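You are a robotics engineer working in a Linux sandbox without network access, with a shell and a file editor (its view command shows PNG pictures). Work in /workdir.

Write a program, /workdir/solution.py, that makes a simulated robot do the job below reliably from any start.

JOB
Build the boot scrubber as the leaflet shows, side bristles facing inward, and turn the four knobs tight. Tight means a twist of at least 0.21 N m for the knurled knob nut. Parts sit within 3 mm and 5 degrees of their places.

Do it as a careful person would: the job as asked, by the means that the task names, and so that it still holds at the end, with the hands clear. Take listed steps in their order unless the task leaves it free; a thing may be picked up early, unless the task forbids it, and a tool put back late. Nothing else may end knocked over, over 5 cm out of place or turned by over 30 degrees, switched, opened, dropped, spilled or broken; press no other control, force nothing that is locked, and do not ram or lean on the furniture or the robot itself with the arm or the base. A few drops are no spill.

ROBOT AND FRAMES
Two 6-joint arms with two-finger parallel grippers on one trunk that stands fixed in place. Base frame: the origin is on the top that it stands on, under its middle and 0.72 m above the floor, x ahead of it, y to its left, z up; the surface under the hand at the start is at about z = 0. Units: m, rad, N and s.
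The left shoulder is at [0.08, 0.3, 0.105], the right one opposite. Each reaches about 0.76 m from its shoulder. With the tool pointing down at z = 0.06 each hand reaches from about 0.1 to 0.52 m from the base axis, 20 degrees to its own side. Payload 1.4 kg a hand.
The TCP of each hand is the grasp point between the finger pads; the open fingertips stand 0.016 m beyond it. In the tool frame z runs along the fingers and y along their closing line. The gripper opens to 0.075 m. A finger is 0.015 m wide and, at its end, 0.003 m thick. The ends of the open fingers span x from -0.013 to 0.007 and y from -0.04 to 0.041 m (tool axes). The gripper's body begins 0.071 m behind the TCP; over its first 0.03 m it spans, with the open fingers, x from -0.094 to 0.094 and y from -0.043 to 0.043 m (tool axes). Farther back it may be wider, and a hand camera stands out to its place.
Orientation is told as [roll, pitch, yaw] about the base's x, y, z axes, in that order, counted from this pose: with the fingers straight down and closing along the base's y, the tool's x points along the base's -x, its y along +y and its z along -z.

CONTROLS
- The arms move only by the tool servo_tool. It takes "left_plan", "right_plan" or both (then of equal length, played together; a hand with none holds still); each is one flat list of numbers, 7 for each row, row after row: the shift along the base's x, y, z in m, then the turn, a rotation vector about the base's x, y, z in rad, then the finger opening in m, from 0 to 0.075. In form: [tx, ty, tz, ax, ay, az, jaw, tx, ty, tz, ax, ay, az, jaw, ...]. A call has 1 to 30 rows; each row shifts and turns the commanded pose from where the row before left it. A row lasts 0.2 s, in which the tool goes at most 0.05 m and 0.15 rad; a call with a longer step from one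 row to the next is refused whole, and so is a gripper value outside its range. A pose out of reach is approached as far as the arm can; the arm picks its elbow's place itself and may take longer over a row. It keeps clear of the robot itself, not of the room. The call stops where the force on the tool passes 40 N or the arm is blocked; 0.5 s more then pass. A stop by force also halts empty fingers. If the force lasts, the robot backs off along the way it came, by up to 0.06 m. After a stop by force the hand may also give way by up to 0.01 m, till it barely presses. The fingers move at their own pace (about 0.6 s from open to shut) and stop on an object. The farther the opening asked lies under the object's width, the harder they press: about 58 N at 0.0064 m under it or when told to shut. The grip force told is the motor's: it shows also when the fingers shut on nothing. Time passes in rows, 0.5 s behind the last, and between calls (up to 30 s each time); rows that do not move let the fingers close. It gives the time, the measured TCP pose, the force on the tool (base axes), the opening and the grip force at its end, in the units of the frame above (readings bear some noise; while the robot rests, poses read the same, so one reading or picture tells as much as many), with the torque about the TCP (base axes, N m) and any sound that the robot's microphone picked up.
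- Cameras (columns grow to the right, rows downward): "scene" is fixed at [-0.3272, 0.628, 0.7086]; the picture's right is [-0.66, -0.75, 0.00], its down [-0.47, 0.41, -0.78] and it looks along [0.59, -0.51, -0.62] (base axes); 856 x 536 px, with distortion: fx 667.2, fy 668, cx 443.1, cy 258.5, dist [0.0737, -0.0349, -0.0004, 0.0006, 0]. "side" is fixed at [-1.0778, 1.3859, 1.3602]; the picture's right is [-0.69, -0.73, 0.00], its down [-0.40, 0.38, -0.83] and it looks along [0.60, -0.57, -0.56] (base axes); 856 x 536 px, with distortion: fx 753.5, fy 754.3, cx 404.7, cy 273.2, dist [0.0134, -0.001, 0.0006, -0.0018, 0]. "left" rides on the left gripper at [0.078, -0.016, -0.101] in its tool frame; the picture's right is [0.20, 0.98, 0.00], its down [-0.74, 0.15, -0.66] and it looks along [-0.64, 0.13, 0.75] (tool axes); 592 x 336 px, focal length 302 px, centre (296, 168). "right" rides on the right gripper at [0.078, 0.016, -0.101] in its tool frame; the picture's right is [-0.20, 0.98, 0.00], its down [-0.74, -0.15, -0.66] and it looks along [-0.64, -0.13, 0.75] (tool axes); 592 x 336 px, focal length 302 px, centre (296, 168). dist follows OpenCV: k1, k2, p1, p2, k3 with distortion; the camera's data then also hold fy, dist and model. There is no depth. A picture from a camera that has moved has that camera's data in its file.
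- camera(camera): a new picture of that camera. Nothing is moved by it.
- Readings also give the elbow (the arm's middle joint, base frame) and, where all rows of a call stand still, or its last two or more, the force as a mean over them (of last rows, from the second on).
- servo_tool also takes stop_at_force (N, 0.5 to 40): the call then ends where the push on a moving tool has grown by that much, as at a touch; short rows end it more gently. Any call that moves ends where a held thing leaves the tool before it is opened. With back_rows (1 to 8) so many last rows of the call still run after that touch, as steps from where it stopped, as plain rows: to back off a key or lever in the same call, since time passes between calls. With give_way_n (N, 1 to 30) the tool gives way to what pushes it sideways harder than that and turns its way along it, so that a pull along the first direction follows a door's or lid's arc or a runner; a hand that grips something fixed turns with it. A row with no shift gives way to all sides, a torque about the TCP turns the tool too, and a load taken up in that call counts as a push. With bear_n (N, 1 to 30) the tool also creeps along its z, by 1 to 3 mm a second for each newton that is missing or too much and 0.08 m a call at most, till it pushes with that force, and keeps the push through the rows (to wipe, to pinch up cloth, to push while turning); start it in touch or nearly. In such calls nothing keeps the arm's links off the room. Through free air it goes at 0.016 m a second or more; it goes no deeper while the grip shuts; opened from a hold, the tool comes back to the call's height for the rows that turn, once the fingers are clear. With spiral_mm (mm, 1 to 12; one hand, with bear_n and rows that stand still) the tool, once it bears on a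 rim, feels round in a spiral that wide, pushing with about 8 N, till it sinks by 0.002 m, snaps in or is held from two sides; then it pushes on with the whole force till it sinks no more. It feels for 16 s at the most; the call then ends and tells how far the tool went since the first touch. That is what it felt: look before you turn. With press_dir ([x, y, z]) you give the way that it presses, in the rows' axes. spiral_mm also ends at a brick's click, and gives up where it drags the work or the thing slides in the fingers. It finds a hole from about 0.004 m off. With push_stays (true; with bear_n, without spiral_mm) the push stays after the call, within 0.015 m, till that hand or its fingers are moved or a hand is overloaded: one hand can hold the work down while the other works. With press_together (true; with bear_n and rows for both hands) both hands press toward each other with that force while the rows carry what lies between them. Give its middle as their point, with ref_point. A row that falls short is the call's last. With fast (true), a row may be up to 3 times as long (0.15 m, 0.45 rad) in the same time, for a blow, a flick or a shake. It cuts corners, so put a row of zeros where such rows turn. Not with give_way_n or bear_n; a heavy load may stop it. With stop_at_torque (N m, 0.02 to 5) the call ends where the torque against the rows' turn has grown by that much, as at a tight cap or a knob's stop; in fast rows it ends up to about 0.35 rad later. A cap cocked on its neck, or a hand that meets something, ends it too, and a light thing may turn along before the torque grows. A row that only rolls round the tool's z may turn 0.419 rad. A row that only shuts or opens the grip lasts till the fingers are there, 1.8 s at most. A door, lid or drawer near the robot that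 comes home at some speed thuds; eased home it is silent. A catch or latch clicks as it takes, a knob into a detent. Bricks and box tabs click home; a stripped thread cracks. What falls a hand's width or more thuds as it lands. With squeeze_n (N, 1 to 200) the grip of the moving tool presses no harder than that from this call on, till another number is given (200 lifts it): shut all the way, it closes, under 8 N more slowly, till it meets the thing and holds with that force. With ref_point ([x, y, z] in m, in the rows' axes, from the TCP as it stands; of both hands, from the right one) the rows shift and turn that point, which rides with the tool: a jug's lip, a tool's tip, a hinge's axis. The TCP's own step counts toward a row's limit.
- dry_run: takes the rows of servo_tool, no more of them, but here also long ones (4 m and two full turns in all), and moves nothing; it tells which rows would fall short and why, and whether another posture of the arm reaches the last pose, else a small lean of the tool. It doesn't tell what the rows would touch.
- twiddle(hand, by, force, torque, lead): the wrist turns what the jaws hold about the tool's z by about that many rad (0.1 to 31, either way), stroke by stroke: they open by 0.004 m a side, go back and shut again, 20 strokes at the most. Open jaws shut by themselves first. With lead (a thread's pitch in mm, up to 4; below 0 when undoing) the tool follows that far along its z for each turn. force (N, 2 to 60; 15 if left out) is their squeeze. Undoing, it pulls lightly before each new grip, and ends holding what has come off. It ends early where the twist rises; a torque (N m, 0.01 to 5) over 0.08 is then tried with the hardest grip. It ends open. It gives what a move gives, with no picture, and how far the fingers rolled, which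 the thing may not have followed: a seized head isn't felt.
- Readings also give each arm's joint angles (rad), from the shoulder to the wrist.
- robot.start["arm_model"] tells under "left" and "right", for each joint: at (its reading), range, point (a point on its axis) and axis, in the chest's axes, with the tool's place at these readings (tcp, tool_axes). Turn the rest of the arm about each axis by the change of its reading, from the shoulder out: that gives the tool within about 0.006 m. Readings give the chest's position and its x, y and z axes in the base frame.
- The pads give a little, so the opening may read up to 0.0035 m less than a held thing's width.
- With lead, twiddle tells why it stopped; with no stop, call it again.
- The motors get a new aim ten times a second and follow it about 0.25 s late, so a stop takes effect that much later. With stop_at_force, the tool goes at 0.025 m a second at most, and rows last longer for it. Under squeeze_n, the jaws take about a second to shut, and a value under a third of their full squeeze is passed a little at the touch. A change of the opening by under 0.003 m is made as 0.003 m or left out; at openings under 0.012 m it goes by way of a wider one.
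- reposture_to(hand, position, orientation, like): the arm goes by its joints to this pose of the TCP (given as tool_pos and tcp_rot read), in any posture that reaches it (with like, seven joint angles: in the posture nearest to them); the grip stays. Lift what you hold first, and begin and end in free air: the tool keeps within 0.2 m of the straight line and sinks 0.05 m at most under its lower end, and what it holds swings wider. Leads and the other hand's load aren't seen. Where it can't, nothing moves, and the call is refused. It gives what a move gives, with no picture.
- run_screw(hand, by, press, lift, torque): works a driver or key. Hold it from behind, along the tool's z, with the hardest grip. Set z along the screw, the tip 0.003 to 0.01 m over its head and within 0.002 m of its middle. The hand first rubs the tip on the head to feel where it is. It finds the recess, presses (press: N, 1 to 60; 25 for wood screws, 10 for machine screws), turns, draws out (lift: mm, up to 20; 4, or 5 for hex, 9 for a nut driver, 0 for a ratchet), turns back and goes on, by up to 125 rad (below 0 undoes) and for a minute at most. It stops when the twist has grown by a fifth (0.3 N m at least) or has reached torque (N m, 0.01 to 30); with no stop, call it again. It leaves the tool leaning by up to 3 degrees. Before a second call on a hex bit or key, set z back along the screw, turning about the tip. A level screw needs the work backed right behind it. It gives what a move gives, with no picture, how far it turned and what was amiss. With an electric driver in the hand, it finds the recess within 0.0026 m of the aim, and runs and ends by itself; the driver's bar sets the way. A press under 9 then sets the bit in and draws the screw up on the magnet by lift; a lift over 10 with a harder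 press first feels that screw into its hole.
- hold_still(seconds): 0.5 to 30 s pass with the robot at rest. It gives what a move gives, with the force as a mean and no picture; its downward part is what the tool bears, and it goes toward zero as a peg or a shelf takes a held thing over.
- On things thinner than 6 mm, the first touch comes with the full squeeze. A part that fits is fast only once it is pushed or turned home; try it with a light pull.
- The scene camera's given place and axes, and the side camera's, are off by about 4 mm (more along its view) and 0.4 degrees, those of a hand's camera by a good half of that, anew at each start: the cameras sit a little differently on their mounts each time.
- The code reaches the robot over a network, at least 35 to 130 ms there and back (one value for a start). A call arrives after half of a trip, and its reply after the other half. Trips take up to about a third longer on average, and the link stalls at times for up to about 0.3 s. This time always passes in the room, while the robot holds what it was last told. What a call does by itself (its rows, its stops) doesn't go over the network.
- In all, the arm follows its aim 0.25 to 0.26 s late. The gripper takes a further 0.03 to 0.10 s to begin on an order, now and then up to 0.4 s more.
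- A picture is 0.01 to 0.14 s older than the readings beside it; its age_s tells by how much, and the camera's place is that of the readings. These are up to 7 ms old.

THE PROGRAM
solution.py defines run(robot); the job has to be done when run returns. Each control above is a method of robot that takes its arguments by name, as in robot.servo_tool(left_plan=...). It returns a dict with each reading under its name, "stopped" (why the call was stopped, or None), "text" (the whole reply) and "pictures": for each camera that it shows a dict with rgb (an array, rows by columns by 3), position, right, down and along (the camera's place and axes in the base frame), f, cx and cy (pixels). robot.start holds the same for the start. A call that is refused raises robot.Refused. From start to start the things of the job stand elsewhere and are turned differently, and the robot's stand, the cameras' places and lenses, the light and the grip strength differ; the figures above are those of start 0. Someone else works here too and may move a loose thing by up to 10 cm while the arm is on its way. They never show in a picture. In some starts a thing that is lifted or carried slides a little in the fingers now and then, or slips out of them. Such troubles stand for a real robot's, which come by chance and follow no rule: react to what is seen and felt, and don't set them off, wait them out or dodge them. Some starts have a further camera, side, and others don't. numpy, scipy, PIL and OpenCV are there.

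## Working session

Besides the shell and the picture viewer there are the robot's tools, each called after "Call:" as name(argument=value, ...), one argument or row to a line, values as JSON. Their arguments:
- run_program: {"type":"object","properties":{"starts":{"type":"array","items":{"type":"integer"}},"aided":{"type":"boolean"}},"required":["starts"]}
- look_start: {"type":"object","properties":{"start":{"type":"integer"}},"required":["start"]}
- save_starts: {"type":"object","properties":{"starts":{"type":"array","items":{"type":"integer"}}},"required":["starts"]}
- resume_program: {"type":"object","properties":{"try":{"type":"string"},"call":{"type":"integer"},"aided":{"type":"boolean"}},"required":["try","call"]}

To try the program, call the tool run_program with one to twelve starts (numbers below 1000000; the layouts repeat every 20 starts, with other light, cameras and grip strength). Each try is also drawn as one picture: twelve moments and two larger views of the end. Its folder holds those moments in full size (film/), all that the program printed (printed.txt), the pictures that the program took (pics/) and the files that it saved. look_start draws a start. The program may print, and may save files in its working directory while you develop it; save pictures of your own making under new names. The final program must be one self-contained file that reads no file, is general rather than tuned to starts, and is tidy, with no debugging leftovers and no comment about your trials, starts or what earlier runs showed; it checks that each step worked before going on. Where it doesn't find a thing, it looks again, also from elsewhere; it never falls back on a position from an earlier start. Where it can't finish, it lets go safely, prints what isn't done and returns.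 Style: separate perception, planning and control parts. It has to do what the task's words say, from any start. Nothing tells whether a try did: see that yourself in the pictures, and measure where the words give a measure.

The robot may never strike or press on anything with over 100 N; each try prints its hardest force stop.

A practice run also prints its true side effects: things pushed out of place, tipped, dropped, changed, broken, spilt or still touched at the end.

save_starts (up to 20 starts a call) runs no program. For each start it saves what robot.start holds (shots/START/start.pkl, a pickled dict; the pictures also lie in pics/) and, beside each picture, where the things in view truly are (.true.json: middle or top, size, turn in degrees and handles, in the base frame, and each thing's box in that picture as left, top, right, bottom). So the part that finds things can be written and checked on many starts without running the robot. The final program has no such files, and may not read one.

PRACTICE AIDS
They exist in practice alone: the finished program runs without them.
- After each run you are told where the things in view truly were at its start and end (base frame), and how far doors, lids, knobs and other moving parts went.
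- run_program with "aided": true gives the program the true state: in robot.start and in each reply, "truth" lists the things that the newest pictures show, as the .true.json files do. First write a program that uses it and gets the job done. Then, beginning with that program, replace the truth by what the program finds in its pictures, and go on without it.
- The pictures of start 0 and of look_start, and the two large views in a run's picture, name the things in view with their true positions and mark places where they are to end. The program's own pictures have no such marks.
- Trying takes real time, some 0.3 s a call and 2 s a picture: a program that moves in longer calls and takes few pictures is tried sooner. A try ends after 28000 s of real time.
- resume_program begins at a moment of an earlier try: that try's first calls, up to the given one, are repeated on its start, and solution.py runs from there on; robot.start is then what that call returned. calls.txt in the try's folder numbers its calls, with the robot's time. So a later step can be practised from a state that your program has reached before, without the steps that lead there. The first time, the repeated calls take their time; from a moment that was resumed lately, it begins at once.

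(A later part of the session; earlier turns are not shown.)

```bash
cd /workdir; cat src/h_arm.py src/i_scout.py
```

```text
# =============================================================================
# Control of one arm
# =============================================================================

class Setback(Exception):
    """A step didn't work, but may when it is tried anew."""


class Failure(Exception):
    """The job can't be finished."""


class Link:
    """The robot with its newest readings."""

    def __init__(self, robot):
        self.robot, self.readings = robot, robot.start

    def call(self, name, **arguments):
        self.readings = getattr(self.robot, name)(**arguments)
        return self.readings

    def picture(self, camera):
        return self.robot.camera(camera=camera)["pictures"][camera]


class Arm:
    """Moves one tool through true poses and takes its camera's pictures."""

    ROWS_A_CALL = 30

    def __init__(self, link, side):
        self.link, self.side = link, side
        start = link.robot.start
        self.calibration = Calibration(Chain(start["arm_model"][side], np.array(start["chest position"])))
        view = self.view(start["pictures"][side])
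        self.reach = Reach(self.calibration, inverse(self.pose) @ view.pose, view)
        self.jaw = OPEN
        self.load, self.held = None, None       # the part in the fingers, and its pose in the tool's frame
        self.origin = None                      # the tool's pose when it took that part
        self.aim = self.read_pose       # where the tool would come to rest, as read, with nothing in its way

    def reading(self, name):
        return np.array(self.link.readings[f"{self.side}_{name}"])

    @property
    def joints(self):
        return self.reading("joint angles")[JOINTS]

    @property
    def read_pose(self):
        return frame(self.reading("tool_pos"), Rotation.from_euler("xyz", self.reading("tcp_rot")).as_matrix() @ TOOL_DOWN)

    @property
    def pose(self):
        return self.calibration.correction(self.joints) @ self.read_pose

    @property
    def opening(self):
        return float(self.reading("opening"))

    def play(self, rows, **options):
        """Sends rows of (shift, turn, jaw), and tells why they were stopped, if they were."""
        for first in range(0, len(rows), self.ROWS_A_CALL):
            plan = [float(value) for row in rows[first:first + self.ROWS_A_CALL] for value in row]
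            reply = self.link.call("servo_tool", **{f"{self.side}_plan": plan}, **options)
            if reply["stopped"] or "out of reach" in reply["text"]:
                return reply["stopped"] or "out of reach"
        return None

    def rows(self, poses, step=0.04, swing=0.13):
        """Rows that go through true poses, easing in and out."""
        path = [self.aim] + [self.calibration.reading(pose) for pose in poses]
        lengths = [np.max(np.divide(gap(a, b), (step, swing))) + 1e-6 for a, b in zip(path, path[1:])]
        marks = np.r_[0, np.cumsum(lengths)]
        for count in itertools.count(1):
            paces = np.minimum(np.minimum(np.arange(count) + 1, count - np.arange(count)) * 0.4, 1)
            if paces.sum() >= marks[-1]:
                break
        places = np.interp(np.cumsum(paces) / paces.sum() * marks[-1], marks, np.arange(len(marks)))
        stops = path[:1] + [blend(path[int(p)], path[min(int(p) + 1, len(poses))], p % 1) for p in places]
        return [[*(b[:3, 3] - a[:3, 3]), *rotation_vector(b[:3, :3] @ a[:3, :3].T), self.jaw] for a, b in zip(stops, stops[1:])]

    def move(self, *poses, step=0.04, swing=0.13, rest=0, touching=False, **options):
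        """Goes through true poses. With `touching`, something may hold the tool off the last one."""
        stop = self.play(self.rows(poses, step, swing) + [[0] * 6 + [self.jaw]] * rest, **options)
        self.aim = blend(self.calibration.reading(poses[-1]), self.read_pose, 1 if stop else 0 if touching else 0.7)
        return stop

    def go(self, *poses, **options):
        """A move that nothing should stop."""
        stop = self.move(*poses, **options)
        if stop:
            raise Setback(f"the {self.side} arm was stopped: {stop}")

    def points(self):
        """Points all over the hand and its load, in the tool's frame."""
        points = self.reach.hand(max(self.jaw, self.opening))
        return np.vstack([points, carry(self.held, self.load.kind.shape.skin)]) if self.load else points

    def rise(self, terrain):
        """Goes straight up, if the hand or its load isn't clear of everything."""
        goal = self.reach.above(self.pose, self.points(), terrain)
        if gap(goal, self.pose)[0] > 1 * MM:
            note('rise', self.side, (goal - self.pose)[2, 3] / MM)  #DBG
            self.go(shift(z=2 * MM) @ goal, step=0.015, touching=True)

    def travel(self, goal, terrain, margin=0.02):
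        self.rise(terrain)
        path = self.reach.route(self.joints, goal, self.points(), terrain, margin)
        note('travel', self.side, goal[:3, 3] / MM, path and len(path))  #DBG
        if path is None:
            raise Setback(f"the {self.side} arm has no free way")
        self.go(*path)

    def settle(self, goal, **options):
        """Goes to a pose in free air, and makes good what the joints' friction leaves."""
        for _ in range(3):
            self.go(goal, **options)
            distance, angle = gap(self.pose, goal)
            if distance < 1 * MM and angle < 0.6 * DEG or distance > 6 * MM:
                break

    def grip(self, jaw, **options):
        self.jaw = float(np.clip(jaw, 0, OPEN))
        return self.play([[0] * 6 + [self.jaw]], **options)

    def view(self, picture):
        tool = self.pose
        return View(picture, self.calibration.camera(self.joints, camera_pose(picture)),
                    [*fingers(tool, self.opening), (PALM, tool)])

    def look(self):
        return self.view(self.link.picture(self.side))


# =============================================================================
# Control: keeping track of the things on the bench
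# =============================================================================

class Scout:
    """Finds the base and the parts, and lets one arm at a time work."""

    SIGHTINGS = 8
    PARKING_ANGLE = 0.45
    SLIDING = spread((8, 8, 0), (0, 0, 3))      # of a base that may have been pushed

    def __init__(self, link, arms):
        self.link, self.arms = link, arms
        self.scene = Scene([arm.calibration.chain.foot for arm in arms])
        self.parked = set()
        self.visited = []       # the tools' poses at the lookouts
        x, y = np.meshgrid(*[np.arange(low + 0.03, high - 0.03, 0.025) for low, high in BENCH.T])
        self.grid = np.c_[x.ravel(), y.ravel(), np.full(x.size, 0.02)]
        self.interest = np.zeros(len(self.grid))    # in each point of the grid

    def park(self, arm):
        if arm not in self.parked:
            foot = arm.calibration.chain.foot
            pose = turn_about(foot, UP * np.sign(foot[1]) * self.PARKING_ANGLE) @ arm.calibration.tool(arm.reach.high)
            arm.travel(pose, self.scene.terrain())
            self.parked.add(arm)

    def use(self, arm):
        for other in self.arms:
            if other is not arm:
                self.park(other)
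        self.parked.discard(arm)
        return arm

    def visit(self, arm, lookout, terrain):
        """The view from a lookout with the fingers open, or None if the arm doesn't get there."""
        arm.jaw = OPEN
        try:
            self.use(arm).travel(arm.reach.lookouts[lookout], terrain, 0.028)
        except Setback as setback:
            print(setback)
            return None
        self.visited.append(arm.pose)
        return arm.look()

    def view_of(self, points, *without):
        """An arm and its view from where it sees some points, and the base as well."""
        terrain, options = self.scene.terrain(), []
        bodies = [(shape, inverse(pose)) for shape, pose in self.scene.bodies(*without) if shape is not BASE]
        for arm in self.arms:
            reach = arm.reach
            efforts = reach.effort(arm.joints, arm.calibration.solve(reach.lookouts)[0]) + 25 * (arm in self.parked)
            merits = reach.sights(reach.lookouts, points).mean(1) * reach.random.uniform(0.85, 1, len(efforts))
            merits *= (0.2 + np.minimum(reach.sights(reach.lookouts, self.scene.marks).mean(1), 0.4)) * (1 - 0.01 * efforts)
            for tool in self.visited[-2:]:
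                merits *= np.minimum(0.3 + np.linalg.norm((reach.lookouts - tool)[:, :3] @ reach.mount[:, 3], axis=1) / 0.15, 1)
            for lookout in reach.best_lookouts(merits, terrain, 0.03, 12):
                eye = (reach.lookouts[lookout] @ reach.mount)[:3, 3]
                hidden = np.any([shape.hides(carry(back, eye), carry(back, points)) for shape, back in bodies], 0)
                options.append((merits[lookout] * (1 - hidden.mean()), arm, lookout))
        for _, arm, lookout in sorted(options, key=lambda option: -option[0])[:4]:
            view = self.visit(arm, lookout, terrain)
            if view:
                return arm, view
        raise Setback("no place to look from was reached")

    # ---- the base

    def guess_base(self):
        """Poses that the base may have, as the scene camera shows it."""
        picture = self.link.picture("scene")
        chart = Chart([View(picture, camera_pose(picture))], np.array([[0, -0.35], [0.62, 0.45]]))
        return [pose for _, pose in chart.peaks(BASE, np.eye(4), np.arange(-90, 90, 3) * DEG, 3)]

    def calibrate(self, arm):
        """Looks at the base from all round to learn the arm's errors, and tells whether that worked."""
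        calibration, reach, base = arm.calibration, arm.reach, self.scene.base
        terrain, joints = self.scene.terrain(), calibration.solve(reach.lookouts)[0]
        shares = np.minimum(reach.sights(reach.lookouts, self.scene.marks).mean(1), 0.45)
        misses = 0
        while len(calibration.sightings) < self.SIGHTINGS and misses < 4 + len(calibration.sightings):
            early = len(calibration.sightings) < 2
            merits = shares + 0.2 * reach.random.random(len(shares)) - early * (reach.lookouts[:, 2, 3] < 0.19)
            lookout = max(reach.best_lookouts(merits, terrain, 0.03, 60), key=lambda i: (
                calibration.lesson(joints[i], reach.lookouts[i] @ reach.mount, base) - 0.06 * reach.effort(arm.joints, joints[i])))
            view = self.visit(arm, lookout, terrain)
            fit = view and self.sight_base(view, calibration.doubt(arm.joints, view.pose, base), 75 if early else 45)
            note('sight', arm.side, fit and (round(fit.support, 2), round(fit.amount), to_twist(inverse(base) @ fit.pose) / SC))  #DBG
            if fit and fit.support > 0.73 and fit.amount > 100:
                calibration.record(arm.joints, view.pose, fit)
                calibration.learn(base)
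            else:
                misses += 1
                shares[lookout] = -1
        return len(calibration.sightings) >= self.SIGHTINGS - 2

    def sight_base(self, view, doubt, reach, *without):
        """The best fit of the base that lies within `reach` pixels of where it is expected."""
        base, bodies = self.scene.base, [part.body for part in self.scene.parts if part not in without]
        fits = [fit_shape(BASE, start, doubt + spread(2, 0.5), [view], bodies, (6, 4, 3, 2, 1.3, 1, 1), base)
                for start in [base, *snap(view, BASE, base, reach, 3)]]
        return max(fits, key=lambda fit: fit.support)

    def find_base(self):
        """Finds the base, and calibrates the arms against it."""
        scene = self.scene
        for arm in self.arms:
            arm.go(shift(z=0.05) @ turn_about(arm.pose[:3, 3], -0.3 * Y_AXIS) @ arm.pose)
            self.park(arm)
        for guess in itertools.chain.from_iterable(self.guess_base() for _ in range(2)):
            note('guess', guess[:3, 3] / MM, heading(guess) / DEG)  #DBG
            scene.base = scene.leaflet = guess
            if all(self.calibrate(arm) for arm in self.arms):
                break
            for arm in self.arms:
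                arm.calibration.forget()
        else:
            raise Failure("the scrubber's base wasn't found")
        calibrations = [arm.calibration for arm in self.arms]
        read = np.mean([calibration.chain.foot for calibration in calibrations], 0) * [1, 1, 0]
        true = np.mean([carry(calibration.seat, calibration.chain.foot) for calibration in calibrations], 0)
        stand = level(*true[:2], 0, np.mean([calibration.yaw for calibration in calibrations])) @ frame(-read)
        scene.base = scene.leaflet = inverse(stand) @ scene.base
        for calibration in calibrations:
            calibration.learn(scene.base)
            note('cal', calibration.values / np.r_[[DEG] * 9, SC, SC])  #DBG
        note('base', scene.base[:3, 3] / MM, heading(scene.base) / DEG)  #DBG
        aside = np.abs(carry(inverse(scene.base), self.grid)[:, 1]) > 0.12
        self.interest = 1.0 * (aside & (self.grid[:, 0] > 0.1) & (self.grid[:, 0] < 0.57))

    def base_in(self, arm, view, *without):
        """The motion that takes what a view shows to its place against the base; None if the base has moved."""
        base, bodies = self.scene.base, [part.body for part in self.scene.parts if part not in without]
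        if outline(view, BASE, base, bodies).weights.sum() < 20:
            return np.eye(4)
        doubt = 4 * arm.calibration.sensitivity(arm.joints, view.pose, base)[1] + spread(1.2, (0.12, 0.12, 0.2))
        fit = fit_shape(BASE, base, doubt, [view], bodies, widths=(4, 3, 2, 1.3, 1, 1))
        if fit.support < 0.75:
            other = self.sight_base(view, doubt + self.SLIDING, 45, *without)
            fit = other if other.support > fit.support + 0.1 else fit
        note('   base', round(fit.support, 2), round(fit.amount), to_twist(inverse(base) @ fit.pose) / SC, round(self.slide(fit.pose) / MM, 1))  #DBG
        return base @ inverse(fit.pose) if fit.support > 0.55 and self.slide(fit.pose) < 4 * MM else None

    def slide(self, pose):
        """How far the studs would have slid if the base stood at a pose."""
        studs = np.c_[STUDS, np.full(4, STUD_TOP / 2)] * MM
        return np.linalg.norm((carry(pose, studs) - carry(self.scene.base, studs))[:, :2], axis=1).max()

    def follow_base(self):
        """Makes sure of where the base stands, and finds it anew if it has moved."""
        scene = self.scene
        known = scene.base

        def guesses():
            yield known
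            yield from self.guess_base()

        for guess in guesses():
            scene.move_base(guess)
            seen = 0
            for attempt in range(6):
                arm, view = self.view_of(scene.marks)
                doubt = 4 * arm.calibration.doubt(arm.joints, view.pose, scene.base) + spread(0.3, 0.05)
                fit = self.sight_base(view, doubt + self.SLIDING, 60)
                note('follow', round(fit.support, 2), round(fit.amount), to_twist(inverse(scene.base) @ fit.pose) / SC)  #DBG
                if fit.support > 0.66 and fit.amount > 80:
                    twist = self.SLIDING @ np.linalg.solve(doubt + self.SLIDING, to_twist(inverse(scene.base) @ fit.pose))
                    seen += 1
                    pose = scene.base @ from_twist(twist / seen)
                    if scene.base is known and self.slide(pose) < 1.5 * MM:
                        return
                    scene.move_base(pose)
                    if seen == 4:
                        note('BASE NOW', pose[:3, 3] / MM, heading(pose) / DEG)  #DBG
                        return
                elif attempt - seen >= 2:
                    break
        raise Failure("the scrubber's base was lost from sight")

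    # ---- loose parts

    def sweep(self, arm, mine):
        """Views that between them show what is of interest among some points of the grid."""
        reach, terrain, views = arm.reach, self.scene.terrain(), []
        sights, joints = reach.sights(reach.lookouts, self.grid[mine]), arm.calibration.solve(reach.lookouts)[0]
        for _ in range(int(np.clip(self.interest[mine].sum() / 40, 3, 8))):
            gains = sights @ self.interest[mine] * (1 - 0.008 * reach.effort(arm.joints, joints))
            lookout = reach.best_lookouts(gains * reach.random.uniform(0.95, 1, len(gains)), terrain, 0.03)[0]
            view = self.visit(arm, lookout, terrain)
            self.interest[mine] *= 1 - 0.6 * sights[lookout]
            views += [view] if view else []
        return views

    def search(self, floors):
        """Looks for the missing parts wherever there is interest, lying at any of some heights."""
        scene, finds = self.scene, []
        distances = [np.linalg.norm(self.grid - arm.calibration.chain.foot, axis=1) for arm in self.arms]
        fixed = Terrain([*scene.fixtures, (LEAFLET, scene.leaflet)]).room(np.array([*map(frame, self.grid)]), np.zeros((1, 3))) <= 0
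        self.interest[fixed | (np.min(distances, 0) > 0.6) | (np.min(distances, 0) < 0.07)] = 0
        for arm, distance in sorted(zip(self.arms, distances), key=lambda pair: pair[0] in self.parked):
            mine = (distance == np.min(distances, 0)) & (self.interest > 0.2)
            views = self.sweep(arm, mine) if self.interest[mine].sum() > 12 else []
            if views:
                area = np.array([self.grid[mine].min(0) - 0.07, self.grid[mine].max(0) + 0.07])[:, :2]
                chart = Chart(views, area)
                solid = [body for body in scene.bodies() if body[0] is not BASE] + [(BASE, scene.base)]
                for kind, count in scene.missing().items():
                    fits = spot(kind, chart, solid, count, floors)
                    solid += [(kind.shape, fit.pose) for fit in fits[:count] if fit.merit > SURE]
                    for fit in fits:
                        refuted = sum(overlaps(kind.shape, fit.pose, [body]) for body in scene.phantoms if body[0] is kind.shape)
                        on_bench = ((fit.pose[:2, 3] > BENCH[0]) & (fit.pose[:2, 3] < BENCH[1])).all()
                        finds.append((fit.merit * on_bench / (1 + refuted), kind, fit))
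        for merit, kind, fit in sorted(finds, key=lambda find: -find[0]):
            wanted = kind in scene.missing() and merit > LIKELY and not overlaps(kind.shape, fit.pose, scene.bodies())
            if wanted:
                scene.parts.append(Part(kind, settled(kind, fit.pose)))
            note('find' if wanted else 'skip', kind.name, round(merit, 2), round(fit.support, 2), describe(Part(kind, fit.pose)))  #DBG

    def find_missing(self, rounds):
        """Searches till no part is missing, from the second round on all over the bench."""
        for attempt in range(rounds):
            if self.scene.missing():
                self.interest += 0.5 * (attempt > 0 or self.interest.max() < 0.5)
                self.search((0, BOARD_TOP, 0.026, 0.05)[:2 + 2 * (attempt > 0)])
        self.interest *= 0.3

    def lose(self, part):
        """Forgets a part that isn't where it was thought to be, and raises the interest around there."""
        self.scene.parts.remove(part)
        self.interest += np.clip(2 - np.linalg.norm((self.grid - part.middle)[:, :2], axis=1) / (0.08 + part.kind.shape.box.max() / 2), 0, 1)

    def confirm(self, part, view, refine=True):
        """Tells whether a view shows a loose part, and fits it anew if it has shifted or is to be refined."""
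        bodies, centre = self.scene.bodies(part), frame(part.middle)
        fit = locate(part.kind, part.pose, spread_about(centre, part.pose, 1.3, (0.5, 0.5, 0.7)), [view], bodies, 1)
        if fit.support < 0.75:
            other = locate(part.kind, part.pose, spread_about(centre, part.pose, (4, 4, 2.5), (3, 3, 4)), [view], bodies)
            if other.support > fit.support + 0.1:
                fit, refine = other, True
        note('confirm', part.kind.name, round(fit.support, 2), round(fit.amount), (carry(fit.pose, part.kind.shape.middle) - part.middle) / MM, rotation_vector(fit.pose[:3, :3] @ part.pose[:3, :3].T) / DEG)  #DBG
        if fit.support > 0.5 and refine:
            part.pose = fit.pose
        return fit.support > 0.5

    def check_around(self, arm, target):
        """Makes sure that the part under the hand and its neighbours are still where they were."""
        view, gone = arm.look(), []
        for part in list(self.scene.parts):
            shown = outline(view, part.kind.shape, part.pose, self.scene.bodies(part)).weights.sum()
            near = part.kind.shape.distance(carry(inverse(part.pose), target.middle[None]))[0] < 0.08
            if (part is target or near and not part.fitted and shown > 30) and not self.confirm(part, view, part is target):
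                self.lose(part)
                self.scene.phantoms.append(part.body)
                gone.append(part.kind.name)
        if gone:
            raise Setback(f"not where it was seen: {', '.join(gone)}")

    # ---- fitted parts

    def inspect(self, part):
        """Makes sure that a part lies on the seat that it was let go over."""
        kind, best = part.kind, None
        for _ in range(3):
            arm, view = self.view_of(carry(part.pose, kind.shape.points[::4]), part)
            correction = self.base_in(arm, view)
            if correction is None or self.slide(correction @ self.scene.base) > 2.5 * MM:
                self.follow_base()
                continue
            view.pose = correction @ view.pose
            prior = spread_about(frame(part.middle), part.pose, (1.5, 1.5, 4), (2, 2, 1))
            fit = locate(kind, part.pose, prior, [view], self.scene.bodies(part))
            misses = np.linalg.norm(carry(fit.pose, kind.marks) - carry(part.pose, kind.marks), axis=1)
            note('VERIFY', kind.name, round(fit.support, 2), round(fit.amount), (fit.pose - part.pose)[:3, 3] / MM, misses / MM)  #DBG
            if fit.support > 0.5:
                if misses.max() < 3.5 * MM:
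                    return
                best = fit
        part.fitted = False
        if best is None:
            self.lose(part)
            raise Setback(f"the {kind.name} doesn't show on its seat")
        part.pose = best.pose
        raise Setback(f"the {kind.name} isn't down on its seat")
```

```bash
cd /workdir; cat src/a_geometry.py src/b_shapes.py src/c_fit.py
```

```text
"""Builds the boot scrubber with two arms.

The file has five parts: geometry and the shapes of things, perception, the
arms' kinematics, planning, and control, which ends in the job itself.
Poses are 4 x 4 matrices in metres; a twist is (shift, rotation vector).
"""
import itertools
from collections import Counter
from dataclasses import dataclass
from functools import cached_property

import cv2
import numpy as np
from scipy import fft
from scipy.ndimage import gaussian_filter1d
from scipy.spatial.transform import Rotation

# =============================================================================
# Geometry
# =============================================================================

MM = 0.001
DEG = np.pi / 180
X_AXIS, Y_AXIS, UP = np.eye(3)


def unit(v):
    return v / np.maximum(np.linalg.norm(v, axis=-1, keepdims=True), 1e-12)


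def rotation(vector):
    return cv2.Rodrigues(np.asarray(vector, float))[0]


def rotation_vector(matrix):
    return Rotation.from_matrix(matrix).as_rotvec()


def frame(position=(0, 0, 0), axes=np.eye(3)):
    pose = np.eye(4)
    pose[:3, :3], pose[:3, 3] = axes, position
    return pose


def shift(x=0.0, y=0.0, z=0.0):
    return frame((x, y, z))


def turn(axis, angle):
    return frame(axes=rotation(axis * angle))


def turn_about(point, vector):
    axes = rotation(vector)
    return frame(point - axes @ point, axes)


def level(x, y, z, yaw=0.0):
    return frame((x, y, z), rotation(UP * yaw))


def inverse(pose):
    return frame(-pose[:3, :3].T @ pose[:3, 3], pose[:3, :3].T)


def carry(pose, points):
    return points @ pose[:3, :3].T + pose[:3, 3]


def carry_all(poses, points):
    """The points as each of many poses carries them, in an array (poses, 3, points)."""
    rows = poses[:, :3].reshape(-1, 4).astype(np.float32)
    return (rows @ np.c_[points, np.ones(len(points))].T.astype(np.float32)).reshape(len(poses), 3, -1)


def from_twist(twist):
    return frame(twist[:3], rotation(twist[3:]))


def to_twist(pose):
    return np.r_[pose[:3, 3], rotation_vector(pose[:3, :3])]


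def adjoint(pose):
    """Takes twists from the frame of `pose` into the frame that it is given in."""
    axes = pose[:3, :3]
    return np.block([[axes, np.cross(pose[:3, 3], axes.T).T], [np.zeros((3, 3)), axes]])


def blend(start, end, share):
    step = rotation(share * rotation_vector(end[:3, :3] @ start[:3, :3].T))
    return frame(start[:3, 3] + share * (end[:3, 3] - start[:3, 3]), step @ start[:3, :3])


def gap(a, b):
    """Distance and angle between two poses."""
    twist = to_twist(inverse(a) @ b)
    return np.linalg.norm(twist[:3]), np.linalg.norm(twist[3:])


def heading(pose):
    return np.arctan2(pose[1, 0], pose[0, 0])


def spread(shifts, turns):
    """Covariance of a twist from its standard deviations in mm and degrees."""
    return np.diag(np.r_[np.broadcast_to(shifts, 3) * MM, np.broadcast_to(turns, 3) * DEG] ** 2)


def spread_about(centre, pose, shifts, turns):
    """The same for a thing at `pose`, with the deviations given about and along the frame `centre`."""
    change = adjoint(inverse(pose) @ centre)
    return change @ spread(shifts, turns) @ change.T


def rectangle(x0, x1, y0, y1, z):
    return np.array([[x0, y0, z], [x1, y0, z], [x1, y1, z], [x0, y1, z]], float)


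def circle(radius, z, x=0.0, y=0.0, corners=20, lobes=0, wave=0.0):
    angle = np.arange(corners) * 2 * np.pi / corners
    radius = radius + wave * np.cos(lobes * angle)
    return np.c_[x + radius * np.cos(angle), y + radius * np.sin(angle), np.full(corners, z)]


class Solid:
    """The body between two level outlines (mm, anticlockwise), with points along its edges.

    `look` tells how the edges show in pictures: "plain" ones in any way, those of a
    "dark" solid or a "bore" darker inside, those of a "relief" only as shaded flanks,
    and "blurred" ones not at all. A "bore" or an "opening" is a hole. Holes, and solids
    that aren't convex, are not `filled`: they have edges but no body.
    """

    def __init__(self, bottom, top, look="plain", spacing=3.0, filled=True):
        bottom, top = bottom * MM, top * MM
        hollow = look in ("bore", "opening")
        self.look, self.filled = look, filled and not hollow
        next_bottom, next_top = np.roll(bottom, -1, 0), np.roll(top, -1, 0)
        flanks = unit(np.cross(next_bottom - top, next_top - bottom))
        normals = np.vstack([flanks, -UP, UP])
        anchors = np.vstack([(bottom + next_top) / 2, bottom[0], top[0]])
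        self.planes = np.c_[normals, -(normals * anchors).sum(1)]
        self.corners = np.vstack([bottom, top])
        edges = []
        for i, flank in enumerate(flanks):
            edges += [(bottom[i], next_bottom[i], -UP, flank), (top[i], next_top[i], UP, flank)]
            if not hollow:
                edges.append((bottom[i], top[i], flanks[i - 1], flank))
        rows = []
        for start, end, face, flank in edges:
            length = np.linalg.norm(end - start)
            count = int(np.ceil(length / (spacing * MM)))
            for share in (np.arange(count) + 0.5) / count:
                point = start + share * (end - start)
                along = (end - start) / count
                inward = unit(np.cross(flank, along))
                inward *= np.sign(inward @ (self.corners.mean(0) - point))
                rows.append((point, along, face, flank, -flank if hollow else inward))
        self.points, self.steps, self.faces, self.flanks, self.inward = np.array(rows).transpose(1, 0, 2)

    def skin(self, spacing):
        """Points all over the surface."""
        def between(a, b):
            return np.linspace(a, b, int(np.linalg.norm(b - a, axis=-1).max() / spacing) + 2)

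        rims = np.stack(np.split(self.corners, 2), 1)
        bottom, top = np.concatenate([between(a, b) for a, b in zip(rims, np.roll(rims, -1, 0))]).transpose(1, 0, 2)
        sheets = between(bottom, top), between(bottom, bottom.mean(0)), between(top, top.mean(0))
        points = np.vstack([self.corners, *np.concatenate(sheets)])
        return points[np.unique(np.round(points / spacing), axis=0, return_index=True)[1]]


def block(x0, x1, y0, y1, z0, z1, **options):
    return Solid(rectangle(x0, x1, y0, y1, z0), rectangle(x0, x1, y0, y1, z1), **options)


def drum(radius, z0, z1, x=0.0, y=0.0, corners=20, **options):
    return Solid(circle(radius, z0, x, y, corners), circle(radius, z1, x, y, corners), **options)


class Shape:
    """A rigid thing made of solids. The colour of a `vivid` one shows right up to its edges."""

    def __init__(self, *solids, colour=None, vivid=False):
        self.solids, self.colour, self.vivid = solids, colour, vivid
        self.bodies = [solid for solid in solids if solid.filled]
        self.planes = np.vstack([solid.planes for solid in self.bodies])
        self.firsts = np.cumsum([0] + [len(solid.planes) for solid in self.bodies[:-1]])
        self.corners = np.vstack([solid.corners for solid in self.bodies])
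        self.box = np.array(list(itertools.product(*zip(self.corners.min(0), self.corners.max(0)))))
        self.middle = self.box.mean(0)
        shown = [solid for solid in solids if solid.look != "blurred"]
        for name in ("points", "steps", "faces", "flanks", "inward"):
            setattr(self, name, np.vstack([getattr(solid, name) for solid in shown]))
        self.looks = np.concatenate([[solid.look] * len(solid.points) for solid in shown])

    @cached_property
    def skin(self):
        return np.vstack([self.corners, *[solid.skin(7 * MM) for solid in self.bodies]])

    def distance(self, points):
        """How far points in the shape's frame are outside it (never overrated)."""
        heights = points @ self.planes[:, :3].T + self.planes[:, 3]
        return np.maximum.reduceat(heights, self.firsts, axis=1).min(1)

    def hides(self, eye, points):
        """Which points the shape hides from the eye; both are in the shape's frame."""
        rays = points - eye
        lengths = np.linalg.norm(rays, axis=1, keepdims=True)
        slopes = (rays / lengths) @ self.planes[:, :3].T
        slopes[np.abs(slopes) < 1e-9] = 1e-9
        hits = -(self.planes[:, :3] @ eye + self.planes[:, 3]) / slopes
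        enter = np.maximum.reduceat(np.where(slopes < 0, hits, -1e9), self.firsts, axis=1)
        leave = np.minimum.reduceat(np.where(slopes > 0, hits, 1e9), self.firsts, axis=1)
        return ((leave - enter > 0.3 * MM) & (enter < lengths - 1.5 * MM) & (leave > 0)).any(1)


# =============================================================================
# Colours and shapes of the kit, the hand and the room (mm)
# =============================================================================

def tint(hue, leeway, saturation):
    """A function that tells for each pixel of an HSV image how well it has this colour."""
    def likeness(image):
        miss = np.abs((image[..., 0] - hue + 180) % 360 - 180)
        return np.clip(2 - miss / leeway, 0, 1) * np.clip(3 * image[..., 1] / saturation - 2, 0, 1)
    return likeness


def grey(image):
    return np.clip(2 - image[..., 1] / 0.17, 0, 1)


def black(image):
    brightness = image[..., 2]
    return grey(image) * np.clip(3.2 - 3.2 * brightness / np.median(brightness[brightness > 1]), 0, 1)


GREEN, RED, BLUE, YELLOW = tint(135, 30, 0.35), tint(0, 13, 0.35), tint(219, 20, 0.35), tint(55, 10, 0.42)

STUDS = [(x, y) for x in (85, -85) for y in (-100, 100)]
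STUD_TOP = 128.4
PLATE_TOP = 12
RIB_TOP = 18
PITCH = 1 * MM

BASE = Shape(
    block(-129.6, 129.6, -124.4, 124.4, 0, 10.8, spacing=5),
    *[Solid(rectangle(-101, 101, y - 4.7, y + 4.7, PLATE_TOP), rectangle(-101, 101, y - 2.1, y + 2.1, RIB_TOP), "relief", 5)
      for y in (-75, -25, 25, 75)],
    *[Solid(rectangle(*sorted((s * 105.3, s * 112.4)), -81, 81, PLATE_TOP),
            rectangle(*sorted((s * 107.9, s * 112.9)), -81, 81, 19.5), "relief", 5) for s in (-1, 1)],
    *[drum(3.8, PLATE_TOP, STUD_TOP, x, y, corners=16) for x, y in STUDS], colour=GREEN)
SOLE_BRUSH = Shape(block(-104.8, 104.8, -19.7, 19.7, 0, 14.8), block(-70, 70, -16, 16, 14.8, 40, look="blurred"),
                   colour=RED, vivid=True)
SCRAPER_BAR = Shape(block(-114, 114, -11.9, 11.9, 0, 3.4), block(-71.6, 71.6, -1.5, 1.5, 3.4, 28),
                    drum(5, 0, 3.4, -100, look="opening"), drum(5, 0, 3.4, 100, look="opening"), colour=grey)
SLEEVE = Shape(drum(10.1, 0, 24.1, corners=24), drum(4.5, 0, 24.1, look="bore"), colour=grey)
BLUE_BRUSH, YELLOW_BRUSH = (
    Shape(block(-103, 103, -12, 12, 0, 32), block(-65, 65, 12, 40, 4, 28, look="blurred"),
          drum(4.9, 0, 32, -85, look="bore"), drum(4.9, 0, 32, 85, look="bore"), colour=colour, vivid=True)
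    for colour in (BLUE, YELLOW))
KNOB = Shape(Solid(*[circle(15.8, z, corners=48, lobes=6, wave=1.4) for z in (13.7, 25.5)], "dark", filled=False),
             drum(15.5, 13.7, 25.5, look="blurred"), drum(9, 0, 13.7, look="dark"), colour=black)

OPEN = 0.075
FINGERTIP = 0.016
TOOL_DOWN = np.diag([-1.0, 1.0, -1.0])
FINGERS = [Shape(Solid(rectangle(-72, 7, *sorted((0, s * 25)), -70), rectangle(-7, 7, *sorted((0, s * 3)), 16)),
                 Solid(rectangle(-94, 7, *sorted((0, s * 25)), -72), rectangle(-70, 6, *sorted((0, s * 22)), -52)))
           for s in (-1, 1)]
PALM = Shape(block(-94, 9, -42, 42, -98, -69), drum(30, -200, -98, x=-44), block(-14, 80, -22, 22, -130, -112))
CAMERA = Shape(block(-17, 17, -17, 17, -32, 1))
WRIST = Shape(drum(88, -200, -131, x=-44, spacing=10))

LEAFLET = Shape(Solid(rectangle(156, 330, -195, 210, 0), rectangle(245, 330, -195, 210, 310), spacing=10))
MAST = Shape(drum(52, 0, 45, spacing=10), drum(45, 45, 105, spacing=10),
             Solid(circle(28, 100), circle(28, 600, x=-180), spacing=10))
ARM_FOOT = Shape(drum(45, 0, 350, spacing=10), block(-38, 38, -102, 102, 0, 4, spacing=10))
BENCH = np.array([[-0.14, -0.545], [0.68, 0.655]])
WALLS = Shape(block(675, 750, -750, 750, 0, 900, spacing=200), block(-300, 750, -750, -545, 0, 900, spacing=200))
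BOARD_TOP = 9 * MM


def fingers(tool, opening):
    return [(shape, tool @ shift(y=s * opening / 2)) for s, shape in zip((-1, 1), FINGERS)]


def overlaps(shape, pose, bodies):
    """Whether a good part of a shape lies inside any of the (shape, pose) pairs."""
    points = carry(pose, shape.skin[::5])
    return any((other.distance(carry(inverse(place), points)) < 2 * MM).mean() > 0.15 for other, place in bodies)


# =============================================================================
# Perception: fitting shapes to the edges in pictures
# =============================================================================

def camera_pose(picture):
    axes = np.transpose([picture["right"], picture["down"], picture["along"]])
    return frame(picture["position"], Rotation.from_matrix(axes).as_matrix())


def sample(image, pixels):
    """The image's values at an array (rows, columns, 2) of places."""
    places = np.ascontiguousarray(pixels, np.float32)
    return cv2.remap(image, places, None, cv2.INTER_LINEAR, borderMode=cv2.BORDER_REPLICATE)


def edge_field(image, blur):
    """Edges as complex numbers that turn twice as fast as they do, so that texture cancels out."""
    image = np.log(cv2.GaussianBlur(image, (0, 0), 0.7) + 15)
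    slopes = (cv2.Sobel(image, -1, 1, 0) + 1j * cv2.Sobel(image, -1, 0, 1)) / 8
    edges = (slopes ** 2).mean(2)
    edges /= np.abs(edges) + 0.035 ** 2
    return cv2.GaussianBlur(edges.real, (0, 0), blur) + 1j * cv2.GaussianBlur(edges.imag, (0, 0), blur)


class View:
    """A picture with the pose of its camera and the (shape, pose) pairs that rode along with it."""

    def __init__(self, picture, pose, riders=()):
        self.image = picture["rgb"].astype(np.float32)
        self.focal, self.centre = picture["f"], np.array([picture["cx"], picture["cy"]]) - 0.5
        self.size = np.array(self.image.shape[1::-1])
        self.pose, self.riders = pose, list(riders)
        if "dist" in picture:
            lens, ideal = (np.c_[[self.focal, 0, 0], [0, fy, 0], [*self.centre, 1]] for fy in (picture["fy"], self.focal))
            self.image = cv2.undistort(self.image, lens, np.array(picture["dist"]), None, ideal)

    @property
    def eye(self):
        return self.pose[:3, 3]

    def project(self, points):
        local = (points - self.eye) @ self.pose[:3, :3]
        return self.centre + self.focal * local[..., :2] / np.maximum(local[..., 2:], 1e-3)

    def frames(self, pixels, border=4):
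        return ((pixels > border) & (pixels < self.size - 1 - border)).all(-1)

    def shows(self, points, bodies=()):
        """Which points are in the picture and hidden by neither the bodies nor the riders."""
        shown = self.frames(self.project(points))
        rays = points[shown] - self.eye
        low, high = (self.eye + pick(rays, 0, initial=0) for pick in (np.min, np.max))
        for shape, pose in [*self.riders, *bodies]:
            corners = carry(pose, shape.box)
            if shown.any() and (corners.min(0) < high).all() and (corners.max(0) > low).all():
                back = inverse(pose)
                shown[shown] = ~shape.hides(carry(back, self.eye), carry(back, points[shown]))
        return shown

    @cached_property
    def clear(self):
        """For each pixel, 1 if it looks past the riders and 0 if not."""
        columns, rows = np.meshgrid(*[np.arange(3, size, 6) for size in self.size])
        rays = np.c_[(np.c_[columns.ravel(), rows.ravel()] - self.centre) / self.focal, np.ones(rows.size)]
        shown = self.shows(carry(self.pose, rays)).reshape(rows.shape).astype(np.float32)
        return cv2.resize(cv2.erode(shown, None), tuple(self.size))


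@dataclass
class Outline:
    """The edge points of a shape that one view should show."""
    points: np.ndarray      # in the shape's frame
    pixels: np.ndarray
    normals: np.ndarray     # across the edge, in the picture, away from the solid
    shaded: np.ndarray      # where it is known to get brighter along the normal
    weights: np.ndarray     # the share of an independent measurement that each is worth
    colour: callable        # that shows behind the other edges, if one is known


def outline(view, shape, pose, bodies=()):
    sight = unit(carry(inverse(pose), view.eye) - shape.points)
    face, flank = (shape.faces * sight).sum(1), (shape.flanks * sight).sum(1)
    crease = ((shape.faces * shape.flanks).sum(1) < 0.8) & (face > 0.05) & (flank > 0.05)
    rim = (face > 0) != (flank > 0)
    relief, bore, dark = shape.looks == "relief", shape.looks == "bore", shape.looks == "dark"
    wanted = np.where(relief, (flank > 0.15) & (np.abs(shape.faces[:, 2]) > 0.9), rim | (crease & ~dark))
    wanted = np.where(bore | (shape.looks == "opening"), face > 0.2, wanted)
    index = np.flatnonzero(wanted)
    index = index[view.shows(carry(pose, shape.points[index]), [(shape, pose), *bodies])]
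    points = shape.points[index]

    def moved(offsets):
        return view.project(carry(pose, points + offsets))

    pixels = moved(0)
    along = (moved(shape.steps[index] / 10) - pixels) * 10
    normals = unit(along[:, ::-1] * [-1, 1])
    inward = np.where((relief | bore)[index, None], shape.inward[index], -shape.faces[index] - shape.flanks[index])
    normals[((moved(inward * 0.1 * MM) - pixels) * normals).sum(1) > 0] *= -1
    weights = np.minimum(np.linalg.norm(along, axis=1) / 4, 1)
    return Outline(points, pixels, normals, (relief | bore | dark)[index], weights, shape.vivid and shape.colour)


def find_edges(view, line, width):
    """For each point of an outline: how far across it the picture's edge lies, and how clear that is."""
    span = np.ceil(2.5 * width + 2)
    offsets = np.arange(-span, span + 0.25, 0.5)
    across = line.pixels[:, None] + offsets[:, None] * line.normals[:, None]
    along = (line.normals[:, ::-1] * [-1, 1])[:, None]
    profiles = np.mean([sample(view.image, across + step * along) for step in (-1.3, 0, 1.3)], 0)
    slopes = 2 * gaussian_filter1d(profiles, 1.2, axis=1, order=1, mode="nearest")
    shaded = line.shaded[:, None]
    strength = np.where(shaded, np.maximum(slopes.mean(2), 0), np.sqrt((slopes ** 2).mean(2)))
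    strength /= profiles.mean((1, 2))[:, None] + 20
    inner = strength[:, 1:-1]
    peaks = (inner >= strength[:, :-2]) & (inner > strength[:, 2:])
    if line.colour:
        behind = line.colour(cv2.cvtColor(profiles, cv2.COLOR_RGB2HSV))[:, np.maximum(np.arange(1, len(offsets) - 1) - 4, 0)]
        peaks &= shaded | (behind > 0.3)
    merit = peaks * np.minimum(inner, 0.08 + 0.2 * inner) * np.exp(-0.5 * (offsets[1:-1] / (1.5 * width)) ** 2)
    rows, best = np.arange(len(merit)), merit.argmax(1) + 1
    before, peak, after = (strength[rows, best + step] for step in (-1, 0, 1))
    clarity = np.clip((peak - 0.015) / 0.04, 0, 1) * (merit.max(1) > 0)
    refined = offsets[best] + 0.25 * (before - after) / np.minimum(before - 2 * peak + after, -1e-9)
    return np.where(clarity > 0, refined, 0), clarity


@dataclass
class Fit:
    pose: np.ndarray
    information: np.ndarray     # what the pictures tell about a twist in the shape's frame
    support: float              # the share of the expected edges that are there
    amount: float               # how many edge points that is
    weakest: float = 0.0        # that share among the edges across one of the shape's axes, where it is least
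    merit: float = 0.0          # of a find in a search


def fit_shape(shape, pose, prior, views, bodies=(), widths=(3, 2, 1.3, 1), expected=None):
    """Moves a shape from `pose` till its edges lie on those of the views.

    `prior` is the covariance of the pose about `expected` (by default the given pose).
    """
    anchor, stiffness = inverse(pose if expected is None else expected), np.linalg.inv(prior)
    result = Fit(pose, np.zeros((6, 6)), 0.0, 0.0)
    for width in widths:
        matches = []
        for view in views:
            line = outline(view, shape, pose, bodies)
            if len(line.points):
                offsets, clarity = find_edges(view, line, width)
                matches.append((view, line, (line.pixels * line.normals).sum(1) + offsets, clarity * line.weights))
        if not matches:
            break
        for _ in range(3):
            information, pull, found, wanted = np.zeros((6, 6)), np.zeros(6), np.zeros(3), np.zeros(3)
            for view, line, goals, weights in matches:
                relative = inverse(view.pose) @ pose
                local = carry(relative, line.points)
                depth = np.maximum(local[:, 2:], 1e-3)
                reach = (local[:, :2] / depth * line.normals).sum(1, keepdims=True)
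                misses = goals - line.normals @ view.centre - view.focal * reach[:, 0]
                slopes = (view.focal / depth * np.c_[line.normals, -reach]) @ relative[:3, :3]
                jacobian = np.c_[slopes, np.cross(line.points, slopes)]
                trust = weights / (1 + (misses / (0.5 * width)) ** 2) / width ** 2
                information += jacobian.T @ (jacobian * trust[:, None])
                pull += jacobian.T @ (trust * misses)
                found += (weights * np.exp(-0.5 * (misses / 0.8) ** 2)) @ unit(slopes) ** 2
                wanted += line.weights @ unit(slopes) ** 2
            step = np.linalg.solve(information + stiffness, pull - stiffness @ to_twist(anchor @ pose))
            pose = pose @ from_twist(step)
        result = Fit(pose, information, found.sum() / wanted.sum(), found.sum(), ((found + 1) / (wanted + 1.3)).min())
    return result
```

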